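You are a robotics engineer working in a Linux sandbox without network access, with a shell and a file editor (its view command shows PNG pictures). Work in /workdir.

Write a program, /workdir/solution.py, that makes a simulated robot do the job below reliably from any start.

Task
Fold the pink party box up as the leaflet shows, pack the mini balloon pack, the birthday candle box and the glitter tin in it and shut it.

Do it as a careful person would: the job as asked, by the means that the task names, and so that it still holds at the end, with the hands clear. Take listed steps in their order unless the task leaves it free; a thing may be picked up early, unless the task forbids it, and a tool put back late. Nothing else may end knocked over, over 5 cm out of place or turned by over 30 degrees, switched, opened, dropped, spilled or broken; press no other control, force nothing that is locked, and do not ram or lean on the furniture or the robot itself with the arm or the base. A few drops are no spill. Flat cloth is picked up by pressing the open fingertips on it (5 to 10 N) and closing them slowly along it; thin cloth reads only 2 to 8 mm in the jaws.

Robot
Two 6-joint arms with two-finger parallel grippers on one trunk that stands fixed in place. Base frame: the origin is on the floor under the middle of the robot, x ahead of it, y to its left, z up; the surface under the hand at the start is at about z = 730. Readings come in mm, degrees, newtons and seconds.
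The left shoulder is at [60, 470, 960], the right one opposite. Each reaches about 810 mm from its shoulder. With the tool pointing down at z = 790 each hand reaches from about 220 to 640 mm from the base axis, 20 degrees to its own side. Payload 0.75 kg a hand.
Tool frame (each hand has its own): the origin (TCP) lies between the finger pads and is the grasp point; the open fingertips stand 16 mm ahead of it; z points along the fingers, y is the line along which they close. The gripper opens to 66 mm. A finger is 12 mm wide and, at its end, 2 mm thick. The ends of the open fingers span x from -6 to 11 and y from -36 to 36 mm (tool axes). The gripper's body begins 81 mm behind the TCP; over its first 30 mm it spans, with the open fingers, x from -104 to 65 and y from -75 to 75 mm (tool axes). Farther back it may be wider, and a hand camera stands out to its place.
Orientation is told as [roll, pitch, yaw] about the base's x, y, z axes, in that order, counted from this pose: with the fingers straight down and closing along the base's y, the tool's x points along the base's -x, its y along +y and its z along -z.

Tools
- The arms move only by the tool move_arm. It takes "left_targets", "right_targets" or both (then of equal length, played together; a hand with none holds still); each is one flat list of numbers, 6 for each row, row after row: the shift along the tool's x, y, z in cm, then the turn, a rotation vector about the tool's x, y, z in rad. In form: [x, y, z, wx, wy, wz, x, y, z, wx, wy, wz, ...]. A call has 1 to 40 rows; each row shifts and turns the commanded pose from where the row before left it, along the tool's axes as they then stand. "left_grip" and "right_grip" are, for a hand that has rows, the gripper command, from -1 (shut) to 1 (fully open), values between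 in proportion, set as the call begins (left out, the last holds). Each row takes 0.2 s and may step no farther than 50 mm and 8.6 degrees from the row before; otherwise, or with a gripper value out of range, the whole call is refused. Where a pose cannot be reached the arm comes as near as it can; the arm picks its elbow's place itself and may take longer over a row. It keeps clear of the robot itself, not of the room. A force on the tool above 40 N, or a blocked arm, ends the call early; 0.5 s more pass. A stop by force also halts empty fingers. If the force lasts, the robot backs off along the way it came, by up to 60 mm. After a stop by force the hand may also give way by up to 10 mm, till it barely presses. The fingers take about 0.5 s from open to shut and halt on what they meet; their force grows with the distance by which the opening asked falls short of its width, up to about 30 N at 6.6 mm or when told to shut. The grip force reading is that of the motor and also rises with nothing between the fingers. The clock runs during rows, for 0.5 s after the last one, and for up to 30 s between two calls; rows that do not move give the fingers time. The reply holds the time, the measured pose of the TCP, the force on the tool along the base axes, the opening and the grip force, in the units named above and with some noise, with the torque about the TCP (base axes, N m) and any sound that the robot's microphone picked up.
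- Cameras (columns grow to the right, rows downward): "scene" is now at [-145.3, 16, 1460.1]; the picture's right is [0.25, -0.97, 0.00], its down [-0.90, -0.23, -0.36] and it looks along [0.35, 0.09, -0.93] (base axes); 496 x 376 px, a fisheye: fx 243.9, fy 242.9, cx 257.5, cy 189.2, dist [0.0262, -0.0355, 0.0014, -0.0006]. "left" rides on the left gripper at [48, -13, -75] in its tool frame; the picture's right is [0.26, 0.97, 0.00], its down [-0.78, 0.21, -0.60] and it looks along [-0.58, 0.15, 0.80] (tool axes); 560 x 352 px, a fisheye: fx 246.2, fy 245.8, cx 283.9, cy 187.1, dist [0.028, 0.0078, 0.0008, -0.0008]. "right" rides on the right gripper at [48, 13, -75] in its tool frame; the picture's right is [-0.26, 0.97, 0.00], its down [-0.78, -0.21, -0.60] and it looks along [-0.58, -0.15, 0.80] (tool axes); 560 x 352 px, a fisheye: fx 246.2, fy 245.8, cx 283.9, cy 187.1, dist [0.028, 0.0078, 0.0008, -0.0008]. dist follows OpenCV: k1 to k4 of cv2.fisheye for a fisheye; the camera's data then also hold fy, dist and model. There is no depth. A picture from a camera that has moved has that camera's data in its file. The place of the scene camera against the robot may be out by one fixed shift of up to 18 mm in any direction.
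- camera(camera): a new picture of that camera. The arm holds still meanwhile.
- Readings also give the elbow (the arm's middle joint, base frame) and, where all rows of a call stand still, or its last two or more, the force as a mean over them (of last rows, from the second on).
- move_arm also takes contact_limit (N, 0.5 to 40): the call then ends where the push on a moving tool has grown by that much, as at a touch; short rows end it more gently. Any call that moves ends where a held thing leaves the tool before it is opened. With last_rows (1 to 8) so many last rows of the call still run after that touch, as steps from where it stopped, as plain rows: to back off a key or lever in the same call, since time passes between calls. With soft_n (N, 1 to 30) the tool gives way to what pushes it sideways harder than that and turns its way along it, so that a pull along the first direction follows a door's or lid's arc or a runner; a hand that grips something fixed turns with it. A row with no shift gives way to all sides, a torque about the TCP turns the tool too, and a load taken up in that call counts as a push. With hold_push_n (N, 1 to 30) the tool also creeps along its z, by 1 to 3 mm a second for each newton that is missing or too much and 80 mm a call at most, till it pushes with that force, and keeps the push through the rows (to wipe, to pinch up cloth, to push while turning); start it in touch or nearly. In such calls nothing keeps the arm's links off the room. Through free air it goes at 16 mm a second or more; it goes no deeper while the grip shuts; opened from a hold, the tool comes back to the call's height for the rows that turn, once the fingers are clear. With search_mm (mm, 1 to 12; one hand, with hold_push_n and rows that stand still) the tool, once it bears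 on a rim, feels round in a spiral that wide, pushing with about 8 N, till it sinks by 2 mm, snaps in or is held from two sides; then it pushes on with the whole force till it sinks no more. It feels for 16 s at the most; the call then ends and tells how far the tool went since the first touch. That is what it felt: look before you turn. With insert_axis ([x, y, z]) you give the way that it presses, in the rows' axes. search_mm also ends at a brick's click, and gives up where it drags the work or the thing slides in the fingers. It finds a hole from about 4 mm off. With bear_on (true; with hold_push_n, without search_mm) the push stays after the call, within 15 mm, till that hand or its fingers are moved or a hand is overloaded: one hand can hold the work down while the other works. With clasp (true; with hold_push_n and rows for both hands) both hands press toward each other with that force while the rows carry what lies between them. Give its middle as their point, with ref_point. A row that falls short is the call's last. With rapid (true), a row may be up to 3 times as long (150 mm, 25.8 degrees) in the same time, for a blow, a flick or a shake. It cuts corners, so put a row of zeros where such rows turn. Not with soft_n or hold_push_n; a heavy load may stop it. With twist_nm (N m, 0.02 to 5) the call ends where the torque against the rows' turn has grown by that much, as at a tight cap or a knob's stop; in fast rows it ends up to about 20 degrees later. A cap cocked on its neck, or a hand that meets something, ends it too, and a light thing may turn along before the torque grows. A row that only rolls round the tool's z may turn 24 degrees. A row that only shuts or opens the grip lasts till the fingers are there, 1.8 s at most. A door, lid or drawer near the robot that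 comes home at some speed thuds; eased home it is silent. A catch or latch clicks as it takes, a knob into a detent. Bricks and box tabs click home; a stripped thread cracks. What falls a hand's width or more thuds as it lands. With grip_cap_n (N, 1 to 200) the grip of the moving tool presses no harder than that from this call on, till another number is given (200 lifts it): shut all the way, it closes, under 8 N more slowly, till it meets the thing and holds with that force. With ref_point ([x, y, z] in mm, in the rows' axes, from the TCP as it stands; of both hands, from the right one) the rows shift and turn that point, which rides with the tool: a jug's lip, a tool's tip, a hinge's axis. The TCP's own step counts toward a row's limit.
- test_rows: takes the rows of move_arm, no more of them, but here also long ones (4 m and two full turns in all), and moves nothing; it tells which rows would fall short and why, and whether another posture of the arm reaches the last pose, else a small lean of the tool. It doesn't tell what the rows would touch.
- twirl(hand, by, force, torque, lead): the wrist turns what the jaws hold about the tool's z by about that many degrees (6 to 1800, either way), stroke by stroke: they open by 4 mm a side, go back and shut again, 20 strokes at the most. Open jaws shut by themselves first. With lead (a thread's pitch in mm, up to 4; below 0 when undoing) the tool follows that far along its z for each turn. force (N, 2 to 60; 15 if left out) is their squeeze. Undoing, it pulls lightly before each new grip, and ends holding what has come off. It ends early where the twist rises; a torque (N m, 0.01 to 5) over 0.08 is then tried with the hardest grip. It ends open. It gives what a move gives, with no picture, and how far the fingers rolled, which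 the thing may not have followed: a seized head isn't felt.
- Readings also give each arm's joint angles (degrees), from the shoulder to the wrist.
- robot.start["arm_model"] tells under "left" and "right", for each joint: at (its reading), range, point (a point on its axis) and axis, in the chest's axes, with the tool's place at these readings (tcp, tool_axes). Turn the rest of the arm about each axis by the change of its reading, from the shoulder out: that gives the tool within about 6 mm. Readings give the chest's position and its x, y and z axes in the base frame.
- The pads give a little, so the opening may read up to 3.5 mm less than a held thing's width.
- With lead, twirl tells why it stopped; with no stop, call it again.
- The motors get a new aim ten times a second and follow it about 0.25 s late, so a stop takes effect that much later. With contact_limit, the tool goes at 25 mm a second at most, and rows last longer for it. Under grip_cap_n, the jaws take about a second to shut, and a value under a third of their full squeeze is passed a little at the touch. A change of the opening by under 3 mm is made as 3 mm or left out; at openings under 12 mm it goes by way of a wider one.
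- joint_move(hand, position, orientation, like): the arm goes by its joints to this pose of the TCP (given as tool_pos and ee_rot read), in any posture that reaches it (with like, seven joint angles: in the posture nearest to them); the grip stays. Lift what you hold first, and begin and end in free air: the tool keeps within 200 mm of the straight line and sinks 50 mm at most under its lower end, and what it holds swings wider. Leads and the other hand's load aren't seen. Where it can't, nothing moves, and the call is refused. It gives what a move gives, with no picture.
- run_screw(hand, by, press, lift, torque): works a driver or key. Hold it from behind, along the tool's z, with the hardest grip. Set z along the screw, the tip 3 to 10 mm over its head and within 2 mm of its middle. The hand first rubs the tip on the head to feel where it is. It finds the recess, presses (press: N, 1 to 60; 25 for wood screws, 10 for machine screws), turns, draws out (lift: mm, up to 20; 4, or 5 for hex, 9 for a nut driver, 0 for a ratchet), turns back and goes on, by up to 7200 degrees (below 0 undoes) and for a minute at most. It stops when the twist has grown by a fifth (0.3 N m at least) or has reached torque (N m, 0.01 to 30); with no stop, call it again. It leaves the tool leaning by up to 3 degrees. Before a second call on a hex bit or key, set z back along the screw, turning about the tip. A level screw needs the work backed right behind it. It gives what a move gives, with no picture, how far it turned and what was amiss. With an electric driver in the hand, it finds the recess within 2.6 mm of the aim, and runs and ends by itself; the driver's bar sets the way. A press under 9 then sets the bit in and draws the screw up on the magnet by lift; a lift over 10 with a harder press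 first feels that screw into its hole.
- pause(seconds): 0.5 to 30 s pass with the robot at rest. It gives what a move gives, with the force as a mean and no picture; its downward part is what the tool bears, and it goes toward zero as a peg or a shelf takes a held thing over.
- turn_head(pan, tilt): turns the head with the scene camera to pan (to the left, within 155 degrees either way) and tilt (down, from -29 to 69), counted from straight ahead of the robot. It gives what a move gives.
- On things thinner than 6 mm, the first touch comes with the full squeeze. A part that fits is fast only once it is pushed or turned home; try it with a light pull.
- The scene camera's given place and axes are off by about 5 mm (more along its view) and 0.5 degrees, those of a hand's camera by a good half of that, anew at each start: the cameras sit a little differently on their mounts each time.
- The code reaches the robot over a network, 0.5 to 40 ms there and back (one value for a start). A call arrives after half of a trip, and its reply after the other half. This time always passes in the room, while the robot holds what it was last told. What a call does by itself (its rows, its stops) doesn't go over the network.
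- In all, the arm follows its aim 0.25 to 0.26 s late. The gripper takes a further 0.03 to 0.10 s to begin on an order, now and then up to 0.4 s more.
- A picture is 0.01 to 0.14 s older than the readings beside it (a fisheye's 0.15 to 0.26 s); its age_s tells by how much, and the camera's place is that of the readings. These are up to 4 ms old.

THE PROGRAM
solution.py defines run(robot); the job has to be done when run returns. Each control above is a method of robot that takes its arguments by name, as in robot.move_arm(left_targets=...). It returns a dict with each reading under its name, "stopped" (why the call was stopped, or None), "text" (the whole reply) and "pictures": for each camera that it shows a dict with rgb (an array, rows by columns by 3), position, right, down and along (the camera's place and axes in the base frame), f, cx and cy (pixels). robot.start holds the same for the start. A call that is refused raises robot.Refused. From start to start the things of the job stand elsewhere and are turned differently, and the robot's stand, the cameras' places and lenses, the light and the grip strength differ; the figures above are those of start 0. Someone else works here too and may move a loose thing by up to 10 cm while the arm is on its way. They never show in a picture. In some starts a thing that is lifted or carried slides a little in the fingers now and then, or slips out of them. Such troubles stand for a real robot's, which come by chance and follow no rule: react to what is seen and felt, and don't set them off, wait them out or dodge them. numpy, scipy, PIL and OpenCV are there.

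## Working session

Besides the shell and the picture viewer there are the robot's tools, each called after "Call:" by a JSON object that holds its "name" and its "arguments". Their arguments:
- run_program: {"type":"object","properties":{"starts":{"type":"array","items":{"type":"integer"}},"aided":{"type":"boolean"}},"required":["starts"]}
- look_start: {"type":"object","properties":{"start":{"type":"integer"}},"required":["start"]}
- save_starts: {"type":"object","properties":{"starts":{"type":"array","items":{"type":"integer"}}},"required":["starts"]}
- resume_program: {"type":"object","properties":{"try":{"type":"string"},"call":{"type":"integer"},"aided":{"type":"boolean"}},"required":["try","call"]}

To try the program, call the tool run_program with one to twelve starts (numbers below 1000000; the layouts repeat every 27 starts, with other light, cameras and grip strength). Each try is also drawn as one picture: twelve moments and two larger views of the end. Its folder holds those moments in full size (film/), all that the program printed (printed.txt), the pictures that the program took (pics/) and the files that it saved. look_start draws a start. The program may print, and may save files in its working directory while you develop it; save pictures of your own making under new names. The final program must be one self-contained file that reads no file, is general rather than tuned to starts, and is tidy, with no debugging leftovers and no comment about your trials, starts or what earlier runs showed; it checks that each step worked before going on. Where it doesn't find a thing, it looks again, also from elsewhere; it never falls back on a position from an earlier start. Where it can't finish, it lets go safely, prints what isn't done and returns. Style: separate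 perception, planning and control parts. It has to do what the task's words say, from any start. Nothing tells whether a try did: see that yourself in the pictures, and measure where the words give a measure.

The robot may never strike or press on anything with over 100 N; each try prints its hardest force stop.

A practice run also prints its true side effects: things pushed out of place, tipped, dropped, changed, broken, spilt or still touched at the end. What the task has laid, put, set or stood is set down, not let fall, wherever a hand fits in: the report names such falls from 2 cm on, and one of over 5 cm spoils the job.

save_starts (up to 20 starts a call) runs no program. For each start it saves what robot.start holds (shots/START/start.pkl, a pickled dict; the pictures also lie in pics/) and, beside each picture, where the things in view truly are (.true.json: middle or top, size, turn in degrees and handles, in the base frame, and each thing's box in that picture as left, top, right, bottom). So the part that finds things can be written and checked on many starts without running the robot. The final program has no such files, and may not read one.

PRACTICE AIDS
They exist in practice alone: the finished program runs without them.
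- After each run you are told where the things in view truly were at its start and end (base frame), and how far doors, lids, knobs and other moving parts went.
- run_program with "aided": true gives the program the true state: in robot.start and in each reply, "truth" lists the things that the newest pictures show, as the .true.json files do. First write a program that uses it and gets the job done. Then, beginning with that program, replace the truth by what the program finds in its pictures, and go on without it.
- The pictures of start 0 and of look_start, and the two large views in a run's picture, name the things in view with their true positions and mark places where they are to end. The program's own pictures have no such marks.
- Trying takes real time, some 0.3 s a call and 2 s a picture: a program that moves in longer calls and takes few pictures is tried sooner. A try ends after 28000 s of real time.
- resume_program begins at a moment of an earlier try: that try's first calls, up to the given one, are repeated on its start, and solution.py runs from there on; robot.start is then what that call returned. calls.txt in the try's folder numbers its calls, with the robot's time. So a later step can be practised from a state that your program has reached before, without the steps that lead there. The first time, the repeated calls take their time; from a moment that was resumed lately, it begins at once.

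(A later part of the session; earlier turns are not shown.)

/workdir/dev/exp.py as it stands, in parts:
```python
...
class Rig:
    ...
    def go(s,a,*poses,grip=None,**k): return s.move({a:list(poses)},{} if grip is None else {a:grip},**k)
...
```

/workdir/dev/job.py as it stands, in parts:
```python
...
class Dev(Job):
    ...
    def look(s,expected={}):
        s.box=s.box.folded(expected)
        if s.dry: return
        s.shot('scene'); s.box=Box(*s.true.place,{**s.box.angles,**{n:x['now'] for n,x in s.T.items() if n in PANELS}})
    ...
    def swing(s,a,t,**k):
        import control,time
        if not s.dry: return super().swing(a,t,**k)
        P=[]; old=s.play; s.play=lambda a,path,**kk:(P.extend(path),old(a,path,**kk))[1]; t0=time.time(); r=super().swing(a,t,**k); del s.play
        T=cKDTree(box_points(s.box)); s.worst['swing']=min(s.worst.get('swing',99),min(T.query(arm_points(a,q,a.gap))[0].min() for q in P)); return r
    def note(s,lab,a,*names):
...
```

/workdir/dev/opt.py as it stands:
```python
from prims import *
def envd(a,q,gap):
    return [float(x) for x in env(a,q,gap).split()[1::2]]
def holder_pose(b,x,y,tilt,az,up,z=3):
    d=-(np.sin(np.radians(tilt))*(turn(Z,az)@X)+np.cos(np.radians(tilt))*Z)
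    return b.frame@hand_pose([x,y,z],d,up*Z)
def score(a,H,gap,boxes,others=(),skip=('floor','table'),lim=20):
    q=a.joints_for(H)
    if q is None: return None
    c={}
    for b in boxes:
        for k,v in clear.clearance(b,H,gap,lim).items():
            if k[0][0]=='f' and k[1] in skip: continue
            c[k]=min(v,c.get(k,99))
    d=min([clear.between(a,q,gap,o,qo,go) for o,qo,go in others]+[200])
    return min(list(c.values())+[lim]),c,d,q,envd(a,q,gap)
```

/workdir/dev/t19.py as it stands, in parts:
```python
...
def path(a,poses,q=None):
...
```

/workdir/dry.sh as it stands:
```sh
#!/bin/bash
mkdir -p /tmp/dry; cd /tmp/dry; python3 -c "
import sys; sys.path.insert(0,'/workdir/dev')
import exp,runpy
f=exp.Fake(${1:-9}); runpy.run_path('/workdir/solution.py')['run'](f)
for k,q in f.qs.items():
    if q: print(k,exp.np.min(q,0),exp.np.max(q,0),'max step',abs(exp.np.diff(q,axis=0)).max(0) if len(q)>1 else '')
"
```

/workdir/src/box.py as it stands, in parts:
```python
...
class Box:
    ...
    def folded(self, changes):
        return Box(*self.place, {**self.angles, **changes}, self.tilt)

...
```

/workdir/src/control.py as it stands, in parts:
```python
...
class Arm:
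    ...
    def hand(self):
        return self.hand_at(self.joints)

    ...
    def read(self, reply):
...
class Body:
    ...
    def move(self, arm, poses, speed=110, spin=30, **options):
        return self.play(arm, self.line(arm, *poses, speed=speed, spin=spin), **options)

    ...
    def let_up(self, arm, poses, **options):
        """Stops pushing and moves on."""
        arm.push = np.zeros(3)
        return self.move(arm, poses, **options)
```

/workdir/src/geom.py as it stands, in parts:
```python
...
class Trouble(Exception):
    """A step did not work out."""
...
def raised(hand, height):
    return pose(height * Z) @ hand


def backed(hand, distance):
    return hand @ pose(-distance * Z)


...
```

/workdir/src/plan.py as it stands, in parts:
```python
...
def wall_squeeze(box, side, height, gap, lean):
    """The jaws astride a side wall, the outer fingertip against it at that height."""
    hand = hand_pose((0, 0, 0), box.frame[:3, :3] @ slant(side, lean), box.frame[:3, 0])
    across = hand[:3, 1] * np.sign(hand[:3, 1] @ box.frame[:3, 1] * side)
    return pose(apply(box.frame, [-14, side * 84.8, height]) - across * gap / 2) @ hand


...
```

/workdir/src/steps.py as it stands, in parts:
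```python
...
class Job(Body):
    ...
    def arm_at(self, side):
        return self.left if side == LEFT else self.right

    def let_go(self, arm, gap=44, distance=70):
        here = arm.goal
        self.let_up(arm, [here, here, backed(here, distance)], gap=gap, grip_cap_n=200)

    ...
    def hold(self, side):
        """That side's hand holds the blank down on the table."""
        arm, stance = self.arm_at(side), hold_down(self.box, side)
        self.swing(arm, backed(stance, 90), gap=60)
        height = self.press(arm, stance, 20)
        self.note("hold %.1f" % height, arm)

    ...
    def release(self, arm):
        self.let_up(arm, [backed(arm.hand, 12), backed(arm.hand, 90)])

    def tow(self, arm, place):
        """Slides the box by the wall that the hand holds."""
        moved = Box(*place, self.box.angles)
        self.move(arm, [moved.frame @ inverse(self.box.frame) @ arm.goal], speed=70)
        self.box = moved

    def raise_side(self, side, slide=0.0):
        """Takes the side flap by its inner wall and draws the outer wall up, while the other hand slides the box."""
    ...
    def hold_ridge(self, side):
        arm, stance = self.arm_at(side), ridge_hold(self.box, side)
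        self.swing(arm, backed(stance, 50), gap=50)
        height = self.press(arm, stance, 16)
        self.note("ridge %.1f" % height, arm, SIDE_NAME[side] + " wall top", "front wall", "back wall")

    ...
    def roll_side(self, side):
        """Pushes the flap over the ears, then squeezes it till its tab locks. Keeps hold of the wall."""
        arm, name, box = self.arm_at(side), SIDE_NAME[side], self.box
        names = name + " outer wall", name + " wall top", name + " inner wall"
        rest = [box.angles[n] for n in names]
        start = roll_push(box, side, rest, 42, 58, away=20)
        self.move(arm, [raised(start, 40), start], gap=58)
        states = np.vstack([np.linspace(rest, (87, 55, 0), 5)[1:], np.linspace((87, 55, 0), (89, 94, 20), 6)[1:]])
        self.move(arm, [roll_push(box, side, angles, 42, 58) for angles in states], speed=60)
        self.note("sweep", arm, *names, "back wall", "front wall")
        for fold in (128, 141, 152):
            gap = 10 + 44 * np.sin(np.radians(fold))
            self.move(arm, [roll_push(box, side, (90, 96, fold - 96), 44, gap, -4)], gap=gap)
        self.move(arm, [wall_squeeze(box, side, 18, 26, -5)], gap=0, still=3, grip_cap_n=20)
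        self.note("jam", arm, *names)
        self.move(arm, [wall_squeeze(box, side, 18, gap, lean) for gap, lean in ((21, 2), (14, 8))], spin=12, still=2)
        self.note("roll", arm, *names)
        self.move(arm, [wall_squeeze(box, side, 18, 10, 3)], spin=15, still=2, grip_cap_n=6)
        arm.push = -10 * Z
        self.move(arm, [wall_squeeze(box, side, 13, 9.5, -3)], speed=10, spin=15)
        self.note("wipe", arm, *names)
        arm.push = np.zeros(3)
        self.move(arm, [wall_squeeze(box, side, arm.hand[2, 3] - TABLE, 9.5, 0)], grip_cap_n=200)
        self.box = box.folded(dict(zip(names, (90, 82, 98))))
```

```bash
cd /workdir; cat src/control.py; cat dev/job.py
```

```text
from room import *

# ---------------------------------------------------------------------------
# Control. A hand's pose is that of the point between the ends of its fingers.
# ---------------------------------------------------------------------------

TIP = pose([2.5, 0, 16])
OPENING = 66.0
SAG = np.array([0.15, 0.152, 0.135, 0.85, 0.85, 0.85])
DEAD_BAND = np.array([0.27, 0.0, 0.48, 0.18, 0.16, 0.38])
DEAD_BAND_BY_LOAD = np.array([0.0, 0.093, 0.0, 0.0, 0.0, 0.0])
PUSH_GAIN = 1.3
ROW_TIME = 0.2
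ROW_LIMIT = (48.0, 8.4)
JOINT_STEP = 10.0


def camera_mount(side):
    m = 1 if side == "left" else -1
    axes = np.array([[0.2560 * m, 0.9667, 0], [-0.7757, 0.2054 * m, -0.5968], [-0.5769, 0.1528 * m, 0.8024]])
    return pose([48, -13 * m, -75], Rotation.from_matrix(axes.T).as_matrix())


class Arm:
    """One arm: its calibration, its state and the rows that drive it."""

    def __init__(self, start, side):
        self.side = side
        self.chain = Chain(start, side)
        self.mount = camera_mount(side)
        self.errors = np.zeros(15)
        self.joints = self.chain.home.copy()
        self.read(start)
        self.resync()

    def hand_at(self, q, errors=None):
        """True hand pose for joint readings. Errors: joint zeros, shoulder shift, camera shift and turn."""
        e = self.errors if errors is None else errors
        return pose(e[6:9]) @ self.chain.forward(q + e[:6]) @ TIP

    def camera_at(self, q, errors=None):
        e = self.errors if errors is None else errors
        mount = pose(e[9:12], from_rotvec(e[12:15])) @ pose(rotation=self.mount[:3, :3])
        return self.hand_at(q, e) @ inverse(TIP) @ pose(self.mount[:3, 3]) @ mount

    def joints_for(self, hand, seed=None):
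        """Joint readings for a hand pose, next to the seed if one is given; None if out of reach."""
        tool = pose(-self.errors[6:9]) @ hand @ inverse(TIP)
        q = self.chain.posture(tool) if seed is None else self.chain.solve(tool, seed + self.errors[:6])
        if q is None or not self.chain.within(q - self.errors[:6]):
            return None
        return q - self.errors[:6]

    @property
    def hand(self):
        return self.hand_at(self.joints)

    @property
    def goal(self):
        return self.hand_at(self.aim)

    def read(self, reply):
        s = self.side
        self.reading = pose(reply[s + "_tool_pos"], from_rpy(reply[s + "_ee_rot"]))
        rough = np.array(reply[s + "_joint angles"], float)[JOINTS]
        fine = self.chain.solve(self.reading, rough)
        self.joints = rough if fine is None or np.abs(fine - rough).max() > 1 else fine
        self.gap = reply[s + "_finger_gap"]
        self.force = np.array(reply.get(s + "_mean force", reply[s + "_contact_force"]), float)

    def resync(self):
        """The robot has set its command so that the arm stays; how exactly is not known."""
        self.command = self.chain.forward(self.joints - SAG * self.chain.load(self.joints))
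        self.command_known = False
        self.aim = self.joints.copy()
        self.lead = np.zeros(6)
        self.trim = np.zeros(6)
        self.push, self.push_point = np.zeros(3), np.zeros(3)

    def command_for(self, q):
        """The commanded pose that takes the joints on to q, given their sag and their friction."""
        self.lead = np.clip(self.lead + (q - self.aim) / 0.15, -1, 1)
        self.aim = q
        weight, load = self.chain.load(q), self.chain.load(q, -PUSH_GAIN * self.push, apply(TIP, self.push_point))
        if self.push.any():
            self.lead[1] = np.sign(weight - load)[1]
        band = DEAD_BAND + DEAD_BAND_BY_LOAD * np.abs(weight)
        return self.chain.forward(q + self.trim - SAG * load + band * self.lead)

    def row_to(self, command):
        step = inverse(self.command) @ command
        self.command = command
        return [*(step[:3, 3] / 10), *np.radians(to_rotvec(step[:3, :3]))]


class Body:
    """Both arms, moved by hand poses in the base frame."""

    def __init__(self, robot):
        self.robot = robot
        self.left, self.right = Arm(robot.start, "left"), Arm(robot.start, "right")
        self.heard = ""
        self.box = None

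    def take(self, reply):
        self.left.read(reply)
        self.right.read(reply)
        self.heard += reply.get("text", "")
        return reply

    def wake(self, arm):
        """Makes the commanded pose known; the hand has to be in free air."""
        q = arm.joints
        command = arm.chain.forward(q - SAG * arm.chain.load(q))
        self.take(self.robot.joint_move(hand=arm.side, position=command[:3, 3].tolist(),
                                        orientation=to_rpy(command[:3, :3]).tolist()))
        arm.resync()
        arm.command, arm.command_known, arm.aim = command, True, q

    def other(self, arm):
        return self.right if arm is self.left else self.left

    def play(self, arm, path, gap=None, still=0, partner=None, **options):
        """Runs through joint positions while the other hand goes to `partner`. Returns why it stopped early, or None."""
        paths = {arm: list(path)}
        if partner is not None:
            other = self.other(arm)
            paths[other] = [other.joints_for(blend(other.goal, partner, (i + 1) / len(path)), other.aim)
                            for i in range(len(path))]
        rows = {mover: [] for mover in paths}
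        for i in range(len(path) + still):
            ends = {mover: (mover.command, mover.command_for(qs[min(i, len(qs) - 1)])) for mover, qs in paths.items()}
            parts = 1 + int(max((np.array(gap_between(*pair)) / ROW_LIMIT).max() for pair in ends.values()))
            for mover, pair in ends.items():
                rows[mover] += [mover.row_to(blend(*pair, (part + 1) / parts)) for part in range(parts)]
        if gap is not None:
            options[arm.side + "_grip"] = float(np.clip(2 * gap / OPENING - 1, -1, 1))
        for first in range(0, len(rows[arm]), 40):
            for mover in rows:
                options[mover.side + "_targets"] = np.ravel(rows[mover][first:first + 40]).tolist()
            reply = self.take(self.robot.move_arm(**options))
            if reply["stopped"] or "out of reach" in reply["text"]:
                for mover in rows:
                    mover.resync()
                return reply["stopped"] or "out of reach"
        return None

    @staticmethod
    def line(arm, *poses, speed=110, spin=30):
        """Joint positions along straight lines through the poses."""
        path, here = [arm.aim], arm.goal
        for target in poses:
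            distance, angle = gap_between(here, target)
            rows = max(1, int(np.ceil(max(distance / speed, angle / spin) / ROW_TIME)))
            while True:
                part = [path[-1]]
                for row in range(1, rows + 1):
                    part.append(arm.joints_for(blend(here, target, row / rows), part[-1]))
                    if part[-1] is None:
                        raise Trouble(f"the {arm.side} arm does not reach {np.round(target[:3, 3])}")
                if np.abs(np.diff(part, axis=0)).max() < JOINT_STEP or rows > 60:
                    break
                rows += 1 + rows // 2
            path += part[1:]
            here = target
        return path[1:]

    def move(self, arm, poses, speed=110, spin=30, **options):
        return self.play(arm, self.line(arm, *poses, speed=speed, spin=spin), **options)

    def swing(self, arm, target, gap=None, **options):
        """To a pose by the joints, round what stands in the way."""
        if not arm.command_known:
            self.wake(arm)
        end = arm.joints_for(target)
        if end is None:
            raise Trouble(f"the {arm.side} arm does not reach {np.round(target[:3, 3])}")
        path = [arm.aim]
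        for stop in free_way(arm, self.other(arm), self.box, end, max(arm.gap, gap or 0)):
            probe = [arm.chain.forward(q) for q in np.linspace(path[-1], stop, 11)]
            distance, angle = 10 * np.max([gap_between(a, b) for a, b in zip(probe, probe[1:])], axis=0)
            rows = int(np.ceil(max(distance / 35, angle / 6.8, np.abs(stop - path[-1]).max() / 8, 1)))
            path += list(np.linspace(path[-1], stop, rows + 1)[1:])
        arm.trim[:] = 0
        return self.play(arm, path[1:], gap=gap, **options)

    def grip(self, arm, gap, still=2, **options):
        return self.play(arm, [arm.aim], gap=gap, still=still, **options)

    def glide(self, arm, target, away=9 * Z, **options):
        """Comes to a pose exactly: no joint turns back on the last stretch, and the error on the way is taken up."""
        end = arm.joints_for(target, arm.aim)
        near = None if end is None else arm.joints_for(pose(away) @ target, end)
        if near is None:
            raise Trouble(f"the {arm.side} arm does not reach {np.round(target[:3, 3])}")
        step = np.where(near < end, -1, 1) * np.maximum(np.abs(near - end), 0.4)
        stopped = self.play(arm, self.line(arm, arm.hand_at(end + 2.5 * step)) + [end + 1.7 * step, end + step], **options)
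        if stopped:
            return stopped
        arm.trim += np.clip(arm.aim - arm.joints, -1, 1)
        return self.play(arm, [end + step / 2, end], **options)

    def press(self, arm, contact, force, point=(0, 0, 0)):
        """Comes down on a surface and bears on it. Returns how much higher the surface was than thought."""
        self.glide(arm, contact)
        arm.push, arm.push_point = -force * Z, np.array(point, float)
        self.play(arm, [arm.aim])
        height = (apply(arm.hand, point) - apply(contact, point))[2]
        if abs(height) > 0.7:
            self.move(arm, [raised(contact, height)])
        return height

    def let_up(self, arm, poses, **options):
        """Stops pushing and moves on."""
        arm.push = np.zeros(3)
        return self.move(arm, poses, **options)
"""Job with start-9 calibration and the true state"""
import sys; sys.path[:0]=['/workdir/dev','/workdir/src']
from rig import *
from steps import *
from opt import envd
class Dev(Job):
    def __init__(s,robot,place=None,run=None,**ang):
        s.dry=isinstance(robot,Fake); s.T={}; super().__init__(Logged(robot)); s.true=None; s.worst={}; s.n=0; s.now=0
        for a in(s.left,s.right): a.errors=np.array(CAL[a.side],float)
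        s.truth(robot.start if s.dry else s.robot.camera(camera='scene')); s.box=s.true
        if s.dry and place: s.box=s.true=Box(*place,{k.replace('_',' '):v for k,v in ang.items()})
        elif run and not s.dry: s.restore(run,robot.start['t'])
        elif ang: s.box=s.true=s.true.folded({k.replace('_',' '):v for k,v in ang.items() if k.replace('_',' ') not in s.T})
    KEYS=('command','command_known','aim','lead','trim','push','push_point')
    states={}; watch=False
    def keep(s):
        import pickle,copy
        s.states[s.now]=copy.deepcopy(([{k:getattr(a,k) for k in s.KEYS} for a in(s.left,s.right)],(s.box.place,s.box.angles,s.box.tilt),s.true.angles)); pickle.dump(s.states,open('states.pkl','wb'))
    def restore(s,run,t):
        import pickle
        S=pickle.load(open('/workdir/runs/%s/states.pkl'%run,'rb')); k=min(S,key=lambda k:abs(k-t)); assert abs(k-t)<.5,(t,list(S))
        for a,d in zip((s.left,s.right),S[k][0]): a.__dict__.update(d)
        s.box=Box(*S[k][1][0],*S[k][1][1:]); s.true=s.true.folded({n:v for n,v in S[k][2].items() if n not in s.T})
    def truth(s,o):
        if 'truth' not in o or (s.dry and s.true): return
        t=o['truth']; t=t['things'] if isinstance(t,dict) else t
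        s.T={x['name'].replace('pink party ','').replace('box ',''):x for x in t}
        ang=dict(s.true.angles) if s.true else {}; ang.update({n:x['now'] for n,x in s.T.items() if n in PANELS})
        p=s.T['box']['centre'][:2]+[s.T['box']['yaw']+90] if 'box' in s.T else s.true.place
        N=[n for n in s.T if n in PANELS and 'ear' not in n and 'wing' not in n]
        def res(x):
            F=Box(*x,ang).frames(); return np.concatenate([(apply(F[n],PANELS[n].crease)-s.T[n]['pivot'])[:2] for n in N]+[(x-p)*[1,1,.5]])
        s.true=Box(*least_squares(res,np.array(p,float)).x,ang)
    def take(s,o):
        super().take(o); s.truth(o); s.now=o.get('t',0); s.n+=1; t=o.get('text','')
        if o.get('stopped'): print('STOP',o['stopped'][:110])
        for w in('click','thud','crack','out of reach'):
            if w in t: print('HEARD',t[max(0,t.find(w)-40):t.find(w)+100].replace('\n',' '))
        return o
    def shot(s,cam):
        o=s.robot.camera(camera=cam); s.truth(o); s.now=o.get('t',s.now); A={a.side:a for a in(s.left,s.right)}
        s.robot.note('shot',cam=cam,hands={n:a.hand for n,a in A.items()},cams={n:a.camera_at(a.joints) for n,a in A.items()},gaps={n:a.gap for n,a in A.items()},joints={n:a.joints for n,a in A.items()},box=(s.true.place,s.true.angles))
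    def look(s,expected={}):
        s.box=s.box.folded(expected)
        if s.dry: return
        s.shot('scene'); s.box=Box(*s.true.place,{**s.box.angles,**{n:x['now'] for n,x in s.T.items() if n in PANELS}})
    def press(s,a,c,f,point=(0,0,0)):
        if not s.dry: return super().press(a,c,f,point)
        s.move(a,[c]); return 0
    def glide(s,a,t,away=9*Z,**k):
        return s.move(a,[t],**k) if s.dry else super().glide(a,t,away,**k)
    def play(s,a,path,gap=None,**k):
        if s.dry:
            o=s.right if a is s.left else s.left; g=a.gap if gap is None else gap
            for q in list(path)[::2]:
                e=envd(a,q,g); W=clear.cloud(a,q,g)
                for n,v in zip(('stand','plat','board','arms','q5','lim'),e+[clear.between(a,q,g,o,o.aim,o.gap),abs(q[4]),min((q-a.chain.limits[:,0]).min(),(a.chain.limits[:,1]-q).min())]):
                    s.worst[n]=min(v,s.worst.get(n,999))
                if s.watch:
                    for k2,v in clear.clearance(s.box,a.hand_at(q),g,15,('table','platform')).items(): k2=k2[0]+'/'+short(k2[1]); s.worst[k2]=min(v,s.worst.get(k2,99))
        return super().play(a,path,gap=gap,**k)
    def swing(s,a,t,**k):
        import control,time
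        if not s.dry: return super().swing(a,t,**k)
        P=[]; old=s.play; s.play=lambda a,path,**kk:(P.extend(path),old(a,path,**kk))[1]; t0=time.time(); r=super().swing(a,t,**k); del s.play
        T=cKDTree(box_points(s.box)); s.worst['swing']=min(s.worst.get('swing',99),min(T.query(arm_points(a,q,a.gap))[0].min() for q in P)); return r
    def note(s,lab,a,*names):
        if s.dry:
            print(lab,a.side[0],' '.join('%s %.0f'%kv for kv in s.worst.items() if kv[1]<30)); s.worst={}; return
        s.shot('scene'); T=dict(s.T)
        for c in(a.side,'left' if a.side=='right' else 'right'):
            if any(n not in T for n in names): s.shot(c); T.update(s.T)
        s.T=T; s.keep()
        B=s.true.frame; h=inverse(B)@a.hand; f=lambda v,p=0:'['+' '.join('%.*f'%(p,x) for x in v)+']'
        print('%.0fs'%s.now,lab,f(h[:3,3]),'e',f(B[:3,:3].T@(a.hand-a.goal)[:3,3]),'g%.1f'%a.gap,'F',f(B[:3,:3].T@a.force),' '.join('%s=%.0f%s'%(short(n),s.true.angles[n],'' if n in s.T else '?') for n in names),f(s.true.place),'t%s'%s.T.get('box',{}).get('tilt'))
```

```bash
cd /workdir; for r in 058 059 060 061; do echo == $r; grep -v "^$" runs/${r}_start9/printed.txt | cut -c1-200 | head -24; done; cat dev/base.py; cat src/room.py
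```

```text
== 058
282s sweep [-15 75 45] e [-1 -2 3] g37.8 F [1 -2 6] low=89 lwt=90 liw=28 bw=88? fw=91 [350 155 1] t0
283s squeeze 142 [-15 74 44] e [-1 2 4] g25.8 F [-6 9 8] low=88 lwt=92 liw=37 [350 156 1] t0
STOP stopped in row 1 (left hand): the held thing left the tool; the commanded pose is now the measured one
285s squeeze 158 [-14 75 41] e [0 0 0] g20.4 F [2 -3 -0] low=90 lwt=99 liw=46 [350 156 1] t0
285s squeeze 170 [-15 77 40] e [0 -1 5] g15.6 F [-6 7 15] low=90 lwt=99 liw=58 [350 156 1] t0
287s shut [-15 77 40] e [0 -2 5] g15.6 F [-6 6 13] low=90 lwt=99 liw=58 [350 156 1] t0
289s wipe [-14 76 35] e [1 -4 5] g17.7 F [-5 4 25] low=90 lwt=99 liw=58 [350 156 1] t0
290s wipe [-13 74 27] e [2 -5 5] g20.7 F [-4 3 25] low=90 lwt=100 liw=58 bw=88? fw=91 [350 156 1] t0
291s open [-17 75 20] e [-4 2 -8] g39.9 F [1 -0 -5] lwt=98 liw=53 [350 158 1] t0
== 059
282s sweep [-16 65 45] e [-1 -2 3] g57.9 F [1 -2 5] low=85 lwt=92 liw=20 bw=88? fw=92 [350 155 1] t0
283s squeeze 128 [-15 65 36] e [-1 2 3] g45.0 F [-5 7 5] low=88 lwt=96 liw=30 [350 155 1] t0
284s squeeze 141 [-14 67 27] e [0 1 3] g36.0 F [-0 1 5] low=90 lwt=99 liw=40 [350 155 1] t0
285s squeeze 152 [-13 70 22] e [1 1 3] g30.9 F [1 -1 6] low=90 lwt=99 liw=50 [350 155 1] t0
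287s shut [-16 74 19] e [-2 -5 2] g22.8 F [5 -9 -0] low=89 lwt=97 liw=63 [350 156 1] t0
290s wipe [-15 74 15] e [-2 -5 2] g24.0 F [-2 -0 19] low=89 lwt=97 liw=64 [349 157 2] t0
291s wipe [-15 73 12] e [-2 -6 3] g25.2 F [-4 -1 20] low=89 lwt=97 liw=64 bw=88 fw=91 [349 157 2] t0
292s open [-20 77 4] e [-4 4 -7] g40.2 F [4 -5 -4] lwt=98 liw=61 [349 157 2] t0
== 060
282s sweep [-16 65 45] e [-1 -2 3] g57.9 F [1 -2 5] low=85 lwt=92 liw=20 bw=88? fw=92 [350 155 1] t0
283s squeeze 128 [-15 65 36] e [-1 2 3] g45.0 F [-5 7 5] low=88 lwt=96 liw=30 [350 155 1] t0
284s squeeze 141 [-14 67 26] e [0 1 2] g38.7 F [-0 -1 4] low=90 lwt=99 liw=40 [350 155 1] t0
285s squeeze 152 [-14 71 23] e [0 1 4] g29.4 F [0 -2 7] low=90 lwt=99 liw=52 [350 155 1] t0
286s jam [-13 73 22] e [1 1 5] g23.7 F [-3 4 11] low=90 lwt=98 liw=60 [350 155 1] t0
288s roll 2 [-14 77 22] e [0 2 4] g16.8 F [3 -2 2] low=89 lwt=82 liw=86 [350 155 1] t0
290s roll 8 [-13 80 22] e [1 3 3] g10.2 F [2 2 2] low=90 lwt=70 liw=110 [350 155 1] t0
291s roll 12 [-13 78 23] e [1 -0 3] g12.6 F [6 -5 3] low=90 lwt=67 liw=109 [350 155 1] t0
293s roll 6 [-14 80 21] e [0 -0 3] g9.3 F [-1 4 10] low=90 lwt=71 liw=109 [350 155 1] t0
HEARD ]] head pan, tilt: [-18.0, 54.3] heard: click
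295s wipe [-14 80 14] e [-0 0 -1] g9.6 F [-4 5 9] low=90 lwt=80 liw=100 [350 155 1] t0
296s open [-16 82 12] e [-2 1 -2] g39.6 F [-3 5 0] lwt=80 liw=99 [350 155 1] t0
== 061
282s sweep [-16 65 45] e [-1 -2 3] g57.9 F [1 -3 4] low=85 lwt=92 liw=20 bw=88? fw=92 [350 155 1] t0
286s jam [-14 73 21] e [-0 1 4] g24.0 F [-5 6 9] low=90 lwt=98 liw=60 [350 155 1] t0
288s roll [-14 80 21] e [-0 2 2] g9.9 F [3 -2 2] low=90 lwt=70 liw=110 [350 155 1] t0
291s wipe [-15 81 12] e [-1 0 -1] g9.6 F [-3 5 8] low=90 lwt=70 liw=110 [350 155 1] t0
293s free [-3 -115 123] e [-0 -0 -0] g30.3 F [7 9 -6] fw=82 bw=81 rfe=81 rbe=86 [349 155 1] t0
302s grip [-13 -158 35] e [-1 0 0] g1.8 F [-3 -6 3] row=1 rwt=55 riw=3 [317 184 0] t0
304s up [-14 -104 91] e [4 -7 -3] g1.8 F [-7 -19 1] row=62 rwt=37 riw=-3 [322 108 1] t1
312s off [-16 -129 124] e [-1 0 -1] g30.0 F [-1 -1 -6] row=33? rwt=42 riw=0 [319 103 0] t0
STOP stopped in row 4 (left hand): the force on the tool passed its limit at 41 N (the readings are from after the 
321s ridge 44.2 [39 113 103] e [8 10 -2] g49.8 F [7 6 19] lwt=48 fw=80 bw=81? [277 93 0] t85
STOP stopped in row 16 (right hand): the force on the tool passed its limit at 40 N (the readings are from after th
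326s sweep [25 -129 75] e [0 0 0] g57.6 F [5 13 -3] row=26 rwt=38 riw=0 bw=81? fw=90 [261 126 -2] t91
STOP stopped in row 3 (right hand): the force on the tool passed its limit at 40 N (the readings are from after the
332s jam [31 -127 22] e [1 4 5] g2.4 F [-2 -11 8] row=31 rwt=63 riw=2 [254 156 -9] t91
334s roll [35 -124 21] e [-0 2 2] g2.1 F [4 12 -3] row=32 rwt=54 riw=2 [228 141 -0] t91
337s wipe [31 -133 16] e [3 3 3] g2.7 F [-5 -12 14] row=32 rwt=51 riw=2 [228 147 3] t94
342s end [48 -132 85] e [-1 1 -2] g27.9 F [-0 -1 -5] fw=84 bw=85 rwt=46 lwt=44 [207 143 3] t85
import numpy as np, pickle
from scipy.spatial.transform import Rotation as Ro
R0=np.diag([-1.,1,-1])
def rot(rpy): return Ro.from_euler('xyz',rpy,degrees=True).as_matrix()@R0
def rpy(R): return Ro.from_matrix(R@R0).as_euler('xyz',degrees=True)
def Rx(a): return Ro.from_euler('x',a,degrees=True).as_matrix()
def Ry(a): return Ro.from_euler('y',a,degrees=True).as_matrix()
def Rz(a): return Ro.from_euler('z',a,degrees=True).as_matrix()
class Logged:
    """Wraps the robot, keeps every call and reply in log.pkl"""
    def __init__(s,robot):
        s._r=robot; s.start=robot.start; s.Refused=robot.Refused; s.f=open('log.pkl','wb'); s.tag=''; s.n=0
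        s._put('start',{},robot.start)
    def _put(s,name,k,o):
        o=dict(o)
        pickle.dump((s.n,s.tag,name,k,o),s.f); s.f.flush(); s.n+=1
    def note(s,name,**k):
        pickle.dump((s.n-1,s.tag,'note:'+name,k,{}),s.f); s.f.flush()
    def __getattr__(s,name):
        def call(**k):
            o=getattr(s._r,name)(**k); s._put(name,k,o); return o
        return call
def readlog(path):
    out=[]
    with open(path+'/log.pkl','rb') as f:
        while True:
            try: out.append(pickle.load(f))
            except EOFError: return out
class Arm:
    def __init__(s,robot,side):
        s.r=robot;s.side=side
        s.p=np.array(robot.start[side+'_tool_pos'],float); s.R=rot(robot.start[side+'_ee_rot'])
    def go(s,p,R=None,step=30,still=0,**k):
        p=np.array(p,float); R=s.R if R is None else R
        rv=Ro.from_matrix(s.R.T@R).as_rotvec()
        n=int(max(1,np.ceil(np.linalg.norm(p-s.p)/step),np.ceil(np.linalg.norm(rv)/0.14)))
        rows=[];Rc=s.R.copy()
        for i in range(n):
            rows+=list(Rc.T@(p-s.p)/n/10)+list(rv/n)
            Rc=Rc@Ro.from_rotvec(rv/n).as_matrix()
        rows+=[0]*6*still
        if 'grip' in k: k[s.side+'_grip']=k.pop('grip')
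        o=s.r.move_arm(**{s.side+'_targets':[float(x) for x in rows]},**k)
        s.p=p;s.R=R
        s.r.note('cmd',side=s.side,p=p,R=R)
        return o
from kinematics import *
from box import *

# ---------------------------------------------------------------------------
# Planning: room for the arms
# ---------------------------------------------------------------------------


def lofted(sections, spacing):
    """Points on the skin of a body given by its cross sections (z, x from, x to, y from, y to)."""
    points = []
    for a, b in zip(sections, sections[1:]):
        for z, x0, x1, y0, y1 in np.linspace(a, b, int(abs(a[0] - b[0]) / spacing) + 2):
            xs, ys = (np.linspace(lo, hi, int((hi - lo) / spacing) + 2) for lo, hi in ((x0, x1), (y0, y1)))
            points += [(x, y, z) for x in xs for y in ys if x in (x0, x1) or y in (y0, y1)]
    return np.array(points)


FINGER = lofted([(0, -3.5, 6, 0, 2), (-20, -11, 11, 1.7, 10), (-60, -26, 22, 5, 24), (-88, -31, 25, 6, 28)], 10)
PALM = np.vstack([lofted(part, 14) for part in (
    [(-88, -24, 15, -76, 76), (-116, -24, 15, -76, 76)],
    [(-95, 15, 63, -25, 25), (-118, 15, 63, -25, 25)],
    [(-110, -40, 25, -20, 20), (-160, -40, 25, -25, 25), (-245, -32, 32, -32, 32)],
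    [(-113, -105, -75, -24, 24), (-145, -120, -40, -24, 24), (-163, -100, -40, -24, 24)])])


def hand_points(gap):
    finger = FINGER + [0, gap / 2, 0]
    return np.vstack([finger, finger * [1, -1, 1], PALM])


def arm_points(arm, q, gap):
    """Points on the hand and the forearm."""
    joints = arm.chain.links(q)[1]
    forearm = np.linspace(joints[4], joints[2], 12)[:, None] + 32 * np.vstack([np.eye(3), -np.eye(3)])
    return np.vstack([apply(arm.hand_at(q), hand_points(gap)), forearm.reshape(-1, 3)])


def box_points(box):
    return np.vstack([apply(frame, PANELS[name].grid) for name, frame in box.frames().items()])


def room_left(points):
    """How far points stay from the table, the robot's own platform, the leaflet, the goods and the shelf."""
    x, y, h = points[:, 0], points[:, 1], points[:, 2] - TABLE

    def outside(*distances):
        return np.linalg.norm(np.maximum(distances, 0), axis=0).min()
    return min(h.min(), outside(x - 177, h - 107), outside(490 + 0.3 * h - x, 350 - y, h - 230),
               outside(y - 8, h - 26), outside(560 - x, y + 330))


def free_way(arm, other, box, end, gap, margin=22.0):
    """Joint positions to pass on the way to `end`: the first of some ways that keeps clear, or else the clearest."""
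    things = cKDTree(box_points(box))
    neighbour = cKDTree(arm_points(other, other.aim, other.gap))

    def clearance(q):
        points = arm_points(arm, q, gap)
        return min(things.query(points, distance_upper_bound=60)[0].min(), room_left(points),
                   neighbour.query(points, distance_upper_bound=80)[0].min() - 15)

    def above(q, height, back):
        return arm.joints_for(raised(backed(arm.hand_at(q), back), height), q)

    wanted = min(margin, clearance(arm.aim) - 2, clearance(end) - 2)
    ways = [[end]]
    for height, back in ((60, 0), (0, 60), (60, 60), (130, 0), (130, 60), (200, 0)):
        first, last = above(arm.aim, height, back), above(end, height, back)
        ways += [[first, end], [last, end], [first, last, end]]
    best = -np.inf, [end]
    for way in ways:
        if any(q is None for q in way):
            continue
        least = np.inf
        for a, b in zip([arm.aim] + way, way):
            for q in np.linspace(a, b, int(np.abs(b - a).max() / 4) + 3)[1:]:
                least = min(least, clearance(q))
                if least < best[0]:
                    break
        if least >= wanted:
            return way
        if least > best[0]:
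            best = least, way
    return best[1]
```

```bash
cd /workdir; cut -c1-130 runs/061_start9/calls.txt | sed -n '140,165p'
```

```text
140 276.1 s move_arm
141 277.0 s move_arm
142 277.0 s camera
143 277.0 s camera
144 277.1 s camera
145 278.6 s move_arm
146 282.1 s move_arm
147 282.1 s camera
148 282.1 s camera
149 282.2 s camera
150 282.9 s move_arm
151 283.7 s move_arm
152 284.9 s move_arm
153 286.3 s move_arm
154 286.3 s camera
155 288.4 s move_arm
156 288.4 s camera
157 289.8 s move_arm
158 290.9 s move_arm
159 290.9 s camera
160 291.6 s move_arm
161 293.3 s move_arm
162 293.3 s camera
163 293.4 s camera
164 294.7 s move_arm
165 294.7 s camera
```

```bash
cd /workdir
cat > solution.py <<'E'
import sys; sys.path.insert(0,'/workdir/dev')
from job import *
def run(robot):
    g=Dev(robot,(350,155,0),'061_start9',front_wall=88,back_wall=86,left_outer_wall=90,left_wall_top=70,left_inner_wall=110); L,R=g.left,g.right
    box=g.box; N=('left outer wall','left wall top','left inner wall'); side=LEFT
    for lean in (4,0,-4,-8):
        g.move(L,[wall_squeeze(box,side,18,9.5,lean)],spin=12,still=1); g.note('lean %d'%lean,L,*N)
    g.move(L,[wall_squeeze(box,side,18,9.5,-2)],spin=12,still=3,grip_cap_n=12); g.note('cap',L,*N)
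    for h in (16,14,12,10,8):
        g.move(L,[wall_squeeze(box,side,h,9.5,-2)],speed=10,still=1); g.note('h %d'%h,L,*N)
E
./dry.sh 9 2>&1 | tail -3
```

```text
  File "/workdir/src/control.py", line 160, in line
    raise Trouble(f"the {arm.side} arm does not reach {np.round(target[:3, 3])}")
geom.Trouble: the left arm does not reach [336. 235. 748.]
```

Call:
{"name": "resume_program", "arguments": {"try": "061_start9", "call": 156, "aided": true}}

```text
start 9: the program ran to its end; ended at 300 s after 21 calls; force stops 0; side effects: partybox left side is still touched; partybox left inner is still touched; partybox right front ear is still touched; partybox right back ear is still touched; picture: runs/062_start9/film.png
truly, at the start (base frame, mm): pink party box middle [358.0, 220.0, 731.0], turned -92.0 degrees; mini balloon pack middle [347.0, -141.0, 747.0], turned 90.0 degrees; pink party box inside top [362.0, 220.0, 733.0], turned -92.0 degrees; birthday candle box middle [517.0, -151.0, 747.0], turned 83.0 degrees; glitter tin middle [432.0, -146.0, 747.0], turned 86.0 degrees; pink party box back wall middle [437.0, 218.0, 731.0], turned to -0.0 degrees (shut 90.0, open 0.0); pink party box right back ear middle [433.0, 116.0, 731.0], turned to 0.0 degrees (shut 90.0, open 0.0); pink party box front wall middle [280.0, 222.0, 731.0], turned to 0.0 degrees (shut 90.0, open 0.0); pink party box right outer wall middle [355.0, 109.0, 731.0], turned to -0.0 degrees (shut 90.0, open 0.0); pink party box left back ear middle [439.0, 320.0, 731.0], turned to 0.0 degrees (shut 90.0, open 0.0); pink party box left outer wall middle [362.0, 331.0, 731.0], turned to -0.0 degrees (shut 90.0, open 0.0); pink party box lid middle [515.0, 215.0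, 731.0], turned to -0.0 degrees (shut 90.0, open 0.0); pink party box right wall top middle [354.0, 78.0, 731.0], turned to -0.0 degrees (shut 90.0, open 0.0); pink party box right front ear middle [278.0, 120.0, 731.0], turned to -0.0 degrees (shut 90.0, open 0.0); pink party box left wall top middle [362.0, 362.0, 731.0], turned to -0.0 degrees (shut 90.0, open 0.0); pink party box right lid wing middle [513.0, 124.0, 731.0], turned to 0.0 degrees (shut 90.0, open 0.0)
truly, at the end (base frame, mm): pink party box middle [350.0, 155.0, 731.0], turned -89.0 degrees; mini balloon pack middle [347.0, -141.0, 747.0], turned 90.0 degrees; pink party box inside top [354.0, 155.0, 733.0], turned -89.0 degrees; glitter tin middle [432.0, -146.0, 747.0], turned 86.0 degrees; pink party box left front ear middle [320.0, 234.0, 757.0], turned to 89.8 degrees (shut 90.0, open 0.0); pink party box left inner wall middle [349.0, 232.0, 761.0], turned to 100.0 degrees (shut 90.0, open 0.0); pink party box left outer wall middle [349.0, 238.0, 759.0], turned to 90.4 degrees (shut 90.0, open 0.0); pink party box left wall top middle [349.0, 234.0, 787.0], turned to 80.4 degrees (shut 90.0, open 0.0); pink party box right front ear middle [323.0, 72.0, 757.0], turned to 82.9 degrees (shut 90.0, open 0.0); pink party box right back ear middle [382.0, 75.0, 758.0], turned to 87.9 degrees (shut 90.0, open 0.0); pink party box left back ear middle [379.0, 235.0, 758.0], turned to 89.8 degrees (shut 90.0, open 0.0); pink party box right outer wall middle [352.0, 44.0, 732.0], turned to 0.7 degrees (shut 90.0, open 0.0); pink party box right lid wing middle [408.0, 64.0, 837.0], turned to 0.1 degrees (shut 90.0, open 0.0); pink party box right wall top middle [353.0, 14.0, 735.0], turned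 to 44.5 degrees (shut 90.0, open 0.0); pink party box front wall middle [299.0, 154.0, 759.0], turned to 91.4 degrees (shut 90.0, open 0.0); pink party box right inner wall middle [353.0, -7.0, 756.0], turned to 1.0 degrees (shut 90.0, open 0.0)
truly, parts that move: pink party box back wall turns from 90 (shut) to 0 (open) degrees: -0 at the start, -0 to 88.3 on the way, 88.3 at the end; pink party box right back ear turns from 90 (shut) to 0 (open) degrees: 0 at the start, 0 to 88 on the way, 87.9 at the end; pink party box front wall turns from 90 (shut) to 0 (open) degrees: 0 at the start, 0 to 92.2 on the way, 91.4 at the end; pink party box right outer wall turns from 90 (shut) to 0 (open) degrees: -0 at the start, -0 to 0.7 on the way, 0.7 at the end; pink party box left back ear turns from 90 (shut) to 0 (open) degrees: 0 at the start, 0 to 90 on the way, 89.8 at the end; pink party box left outer wall turns from 90 (shut) to 0 (open) degrees: -0 at the start, -0 to 90.5 on the way, 90.4 at the end; pink party box lid turns from 90 (shut) to 0 (open) degrees: -0 at the start, -0.7 to -0 on the way, -0.7 at the end; pink party box right wall top turns from 90 (shut) to 0 (open) degrees: -0 at the start, -0 to 44.5 on the way, 44.5 at the end
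290s lean 4 [-14 80 21] e [-0 -0 3] g8.7 F [-6 8 10] low=90 lwt=71 liw=109 [350 155 1] t0
291s lean 0 [-14 80 21] e [0 -0 3] g8.4 F [-5 6 7] low=90 lwt=71 liw=109 [350 155 1] t0
292s lean -4 [-14 80 20] e [0 -0 2] g9.0 F [-7 9 8] low=90 lwt=75 liw=105 [350 155 1] t0
HEARD ]] head pan, tilt: [-18.0, 54.3] heard: click
294s lean -8 [-14 81 20] e [0 0 3] g9.9 F [-9 11 8] low=90 lwt=80 liw=101 [350 155 1] t0
295s cap [-14 80 20] e [0 0 2] g8.7 F [4 -5 -3] low=90 lwt=80 liw=100 [350 155 1] t0
296s h 16 [-14 80 19] e [1 -0 4] g8.7 F [-2 2 11] low=90 lwt=80 liw=100 [350 155 1] t0
297s h 14 [-14 80 19] e [1 -0 6] g8.7 F [-3 2 15] low=90 lwt=80 liw=100 [350 155 1] t0
298s h 12 [-14 80 18] e [1 -0 6] g9.0 F [-2 4 18] low=90 lwt=80 liw=100 [350 155 1] t0
299s h 10 [-14 80 16] e [1 -0 7] g9.0 F [-4 5 18] low=90 lwt=80 liw=100 [350 155 1] t0
300s h 8 [-14 80 14] e [1 -0 6] g9.0 F [-5 6 18] low=90 lwt=80 liw=100 [350 155 1] t0
```

```bash
cd /workdir
python3 - <<'E'
s=open('src/steps.py').read()
a=s.index('        self.move(arm, [wall_squeeze(box, side, 18, 10, 3)], spin=15')
s=s[:a]+'''        self.lock_tab(side)
        self.note("lock", arm, *names)
        self.box = box.folded(dict(zip(names, (90, 81, 99))))

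    def lock_tab(self, side):
        """Rolling the shut jaws inward draws the inner wall down along the outer one, till the tab clicks."""
        arm, box = self.arm_at(side), self.box
        self.heard = ""
        for height in (18, 14, 10):
            self.move(arm, [wall_squeeze(box, side, height, 9.5, -9)], spin=12, still=1, grip_cap_n=20)
            if "click" in self.heard:
                break
            self.move(arm, [wall_squeeze(box, side, height - 7, 9.5, -6)], speed=10, still=1, grip_cap_n=12)
            if "click" in self.heard:
                break
            self.move(arm, [wall_squeeze(box, side, height - 4, 9.5, 5)], spin=15, grip_cap_n=5)
        else:
            raise Trouble(f"the {SIDE_NAME[side]} tab does not lock")
        self.move(arm, [wall_squeeze(box, side, arm.hand[2, 3] - TABLE, 9.5, 0)], spin=15, grip_cap_n=200)
'''
open('src/steps.py','w').write(s)
E
cat > solution.py <<'E'
import sys; sys.path.insert(0,'/workdir/dev')
from job import *
def run(robot):
    g=Dev(robot,(350,155,0),'061_start9',front_wall=88,back_wall=86,left_outer_wall=90,left_wall_top=70,left_inner_wall=110,left_front_ear=90,left_back_ear=90,right_front_ear=81,right_back_ear=85,right_wall_top=45); L,R=g.left,g.right
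    if g.dry: g.hold(RIGHT); g.swing(L,wall_squeeze(g.box,LEFT,18,9,0)); g.lock_tab=lambda s:0
    g.lock_tab(LEFT); g.box=g.box.folded({'left wall top':81,'left inner wall':99,'left outer wall':90})
    g.let_up(R,[raised(R.hand,12),raised(backed(R.hand,60),40)],gap=30); g.look(); g.note('free',R,'front wall','back wall','right front ear','right back ear')
    g.tow(L,(318,185,0)); g.look(); g.raise_side(RIGHT,-80); g.let_go(L,36,70); g.look(); g.hold_ridge(LEFT); g.look(); g.roll_side(RIGHT)
    g.let_go(R,28,70); g.release(L); g.note('end',R,'front wall','back wall','right wall top','left wall top')
E
./dry.sh 9 2>&1 | tail -12
```

```text
free r board 20 lim 19 swing 10
grip r plat 23 board 0 q5 26 lim 16
up r lim 19
off r lim 21
ridge 0.0 l q5 27 swing 17
sweep r board 23 arms 12 lim 14
jam r board 17 arms 27 lim 8
roll r board 22 lim 11
lock r 
end r board 10 q5 29 lim 20
left [  38.2    1.5   62.1    0.1   27.  -142.3] [ 50.5  27.2 129.6  29.  104.3  37.9] max step [1.6 5.1 6.6 2.1 6.  6.7]
right [  51.3   13.8   41.6   -3.6   25.7 -159.5] [ 65.6  63.  101.5  39.4  94.3  51. ] max step [1.2 4.4 7.5 9.9 7.3 9.9]
```

Call:
{"name": "resume_program", "arguments": {"try": "061_start9", "call": 156, "aided": true}}

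```text
start 9: the program ran to its end; ended at 346 s after 52 calls; force stops 0; side effects: none; picture: runs/063_start9/film.png
truly, at the start (base frame, mm): pink party box middle [358.0, 220.0, 731.0], turned -92.0 degrees; mini balloon pack middle [347.0, -141.0, 747.0], turned 90.0 degrees; pink party box inside top [362.0, 220.0, 733.0], turned -92.0 degrees; birthday candle box middle [517.0, -151.0, 747.0], turned 83.0 degrees; glitter tin middle [432.0, -146.0, 747.0], turned 86.0 degrees; pink party box back wall middle [437.0, 218.0, 731.0], turned to -0.0 degrees (shut 90.0, open 0.0); pink party box right back ear middle [433.0, 116.0, 731.0], turned to 0.0 degrees (shut 90.0, open 0.0); pink party box front wall middle [280.0, 222.0, 731.0], turned to 0.0 degrees (shut 90.0, open 0.0); pink party box right outer wall middle [355.0, 109.0, 731.0], turned to -0.0 degrees (shut 90.0, open 0.0); pink party box left back ear middle [439.0, 320.0, 731.0], turned to 0.0 degrees (shut 90.0, open 0.0); pink party box left outer wall middle [362.0, 331.0, 731.0], turned to -0.0 degrees (shut 90.0, open 0.0); pink party box lid middle [515.0, 215.0, 731.0], turned to -0.0 degrees (shut 90.0, open 0.0); pink party box right wall top middle [354.0, 78.0, 731.0], turned to -0.0 degrees (shut 90.0, open 0.0); pink party box right front ear middle [278.0, 120.0, 731.0], turned to -0.0 degrees (shut 90.0, open 0.0); pink party box left wall top middle [362.0, 362.0, 731.0], turned to -0.0 degrees (shut 90.0, open 0.0); pink party box right lid wing middle [513.0, 124.0, 731.0], turned to 0.0 degrees (shut 90.0, open 0.0)
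truly, at the end (base frame, mm): pink party box middle [317.0, 106.0, 731.0], turned -89.0 degrees; mini balloon pack middle [347.0, -141.0, 747.0], turned 90.0 degrees; pink party box inside top [321.0, 106.0, 733.0], turned -89.0 degrees; glitter tin middle [432.0, -146.0, 747.0], turned 86.0 degrees; pink party box right wall top middle [317.0, 26.0, 787.0], turned to 77.3 degrees (shut 90.0, open 0.0); pink party box right lid wing middle [371.0, 15.0, 837.0], turned to 0.1 degrees (shut 90.0, open 0.0); pink party box right inner wall middle [317.0, 30.0, 761.0], turned to 101.8 degrees (shut 90.0, open 0.0); pink party box right outer wall middle [317.0, 23.0, 759.0], turned to 89.6 degrees (shut 90.0, open 0.0); pink party box right front ear middle [288.0, 26.0, 758.0], turned to 89.4 degrees (shut 90.0, open 0.0); pink party box left lid wing middle [369.0, 199.0, 837.0], turned to 0.1 degrees (shut 90.0, open 0.0); pink party box right back ear middle [347.0, 26.0, 758.0], turned to 89.5 degrees (shut 90.0, open 0.0); pink party box lid middle [370.0, 107.0, 836.0], turned to -0.4 degrees (shut 90.0, open 0.0); pink party box left wall top middle [316.0, 187.0, 787.0], turned to 78.9 degrees (shut 90.0, open 0.0); pink party box front wall middle [265.0, 106.0, 759.0], turned to 89.2 degrees (shut 90.0, open 0.0); pink party box tuck flap middle [371.0, 107.0, 910.0], turned to 0.1 degrees (shut 90.0, open 0.0); pink party box back wall middle [368.0, 107.0, 759.0], turned to 89.2 degrees (shut 90.0, open 0.0)
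truly, parts that move: pink party box back wall turns from 90 (shut) to 0 (open) degrees: -0 at the start, -0 to 89.2 on the way, 89.2 at the end; pink party box right back ear turns from 90 (shut) to 0 (open) degrees: 0 at the start, 0 to 90 on the way, 89.5 at the end; pink party box front wall turns from 90 (shut) to 0 (open) degrees: 0 at the start, 0 to 91.6 on the way, 89.2 at the end; pink party box right outer wall turns from 90 (shut) to 0 (open) degrees: -0 at the start, -0 to 90.5 on the way, 89.6 at the end; pink party box left back ear turns from 90 (shut) to 0 (open) degrees: 0 at the start, 0 to 90 on the way, 89.9 at the end; pink party box left outer wall turns from 90 (shut) to 0 (open) degrees: -0 at the start, -0 to 90.5 on the way, 90.4 at the end; pink party box lid turns from 90 (shut) to 0 (open) degrees: -0 at the start, -0.5 to -0 on the way, -0.4 at the end; pink party box right wall top turns from 90 (shut) to 0 (open) degrees: -0 at the start, -0 to 99.5 on the way, 77.3 at the end
HEARD ]] head pan, tilt: [-18.0, 54.3] heard: click
300s free [-1 -114 122] e [1 1 -1] g30.3 F [7 10 -6] fw=87 bw=87 rfe=81 rbe=84 [348 156 2] t0
308s grip [-16 -158 35] e [-2 1 -0] g1.8 F [-4 -7 3] row=3 rwt=54 riw=3 [316 183 0] t0
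311s up [-16 -102 91] e [1 -6 -2] g1.8 F [-7 -19 0] row=66 rwt=34 riw=-3 [320 106 0] t1
318s off [-16 -131 126] e [-1 -2 -0] g30.0 F [-1 -0 -4] row=36? rwt=41 riw=0 [318 103 -0] t0
327s ridge -0.1 [-10 80 60] e [-0 -0 -0] g49.5 F [3 1 16] lwt=78 fw=88 bw=88? [318 103 0] t0
332s sweep [-12 -68 47] e [2 -1 5] g57.6 F [2 2 7] row=82 rwt=86 riw=27 bw=88? fw=88 [318 103 0] t0
337s jam [-11 -74 22] e [3 -0 5] g23.1 F [-7 -17 6] row=90 rwt=95 riw=64 [318 105 0] t0
339s roll [-12 -80 23] e [2 -1 4] g9.9 F [6 13 -2] row=90 rwt=70 riw=110 [318 105 0] t0
HEARD ]] head pan, tilt: [-18.0, 54.3] heard: click
342s lock [-12 -82 23] e [2 1 0] g8.4 F [9 18 -6] row=90 rwt=77 riw=103 [318 105 0] t0
346s end [-12 -81 93] e [2 2 0] g28.2 F [1 2 -6] fw=89 bw=89 rwt=77 lwt=79 [317 106 0] t0
```

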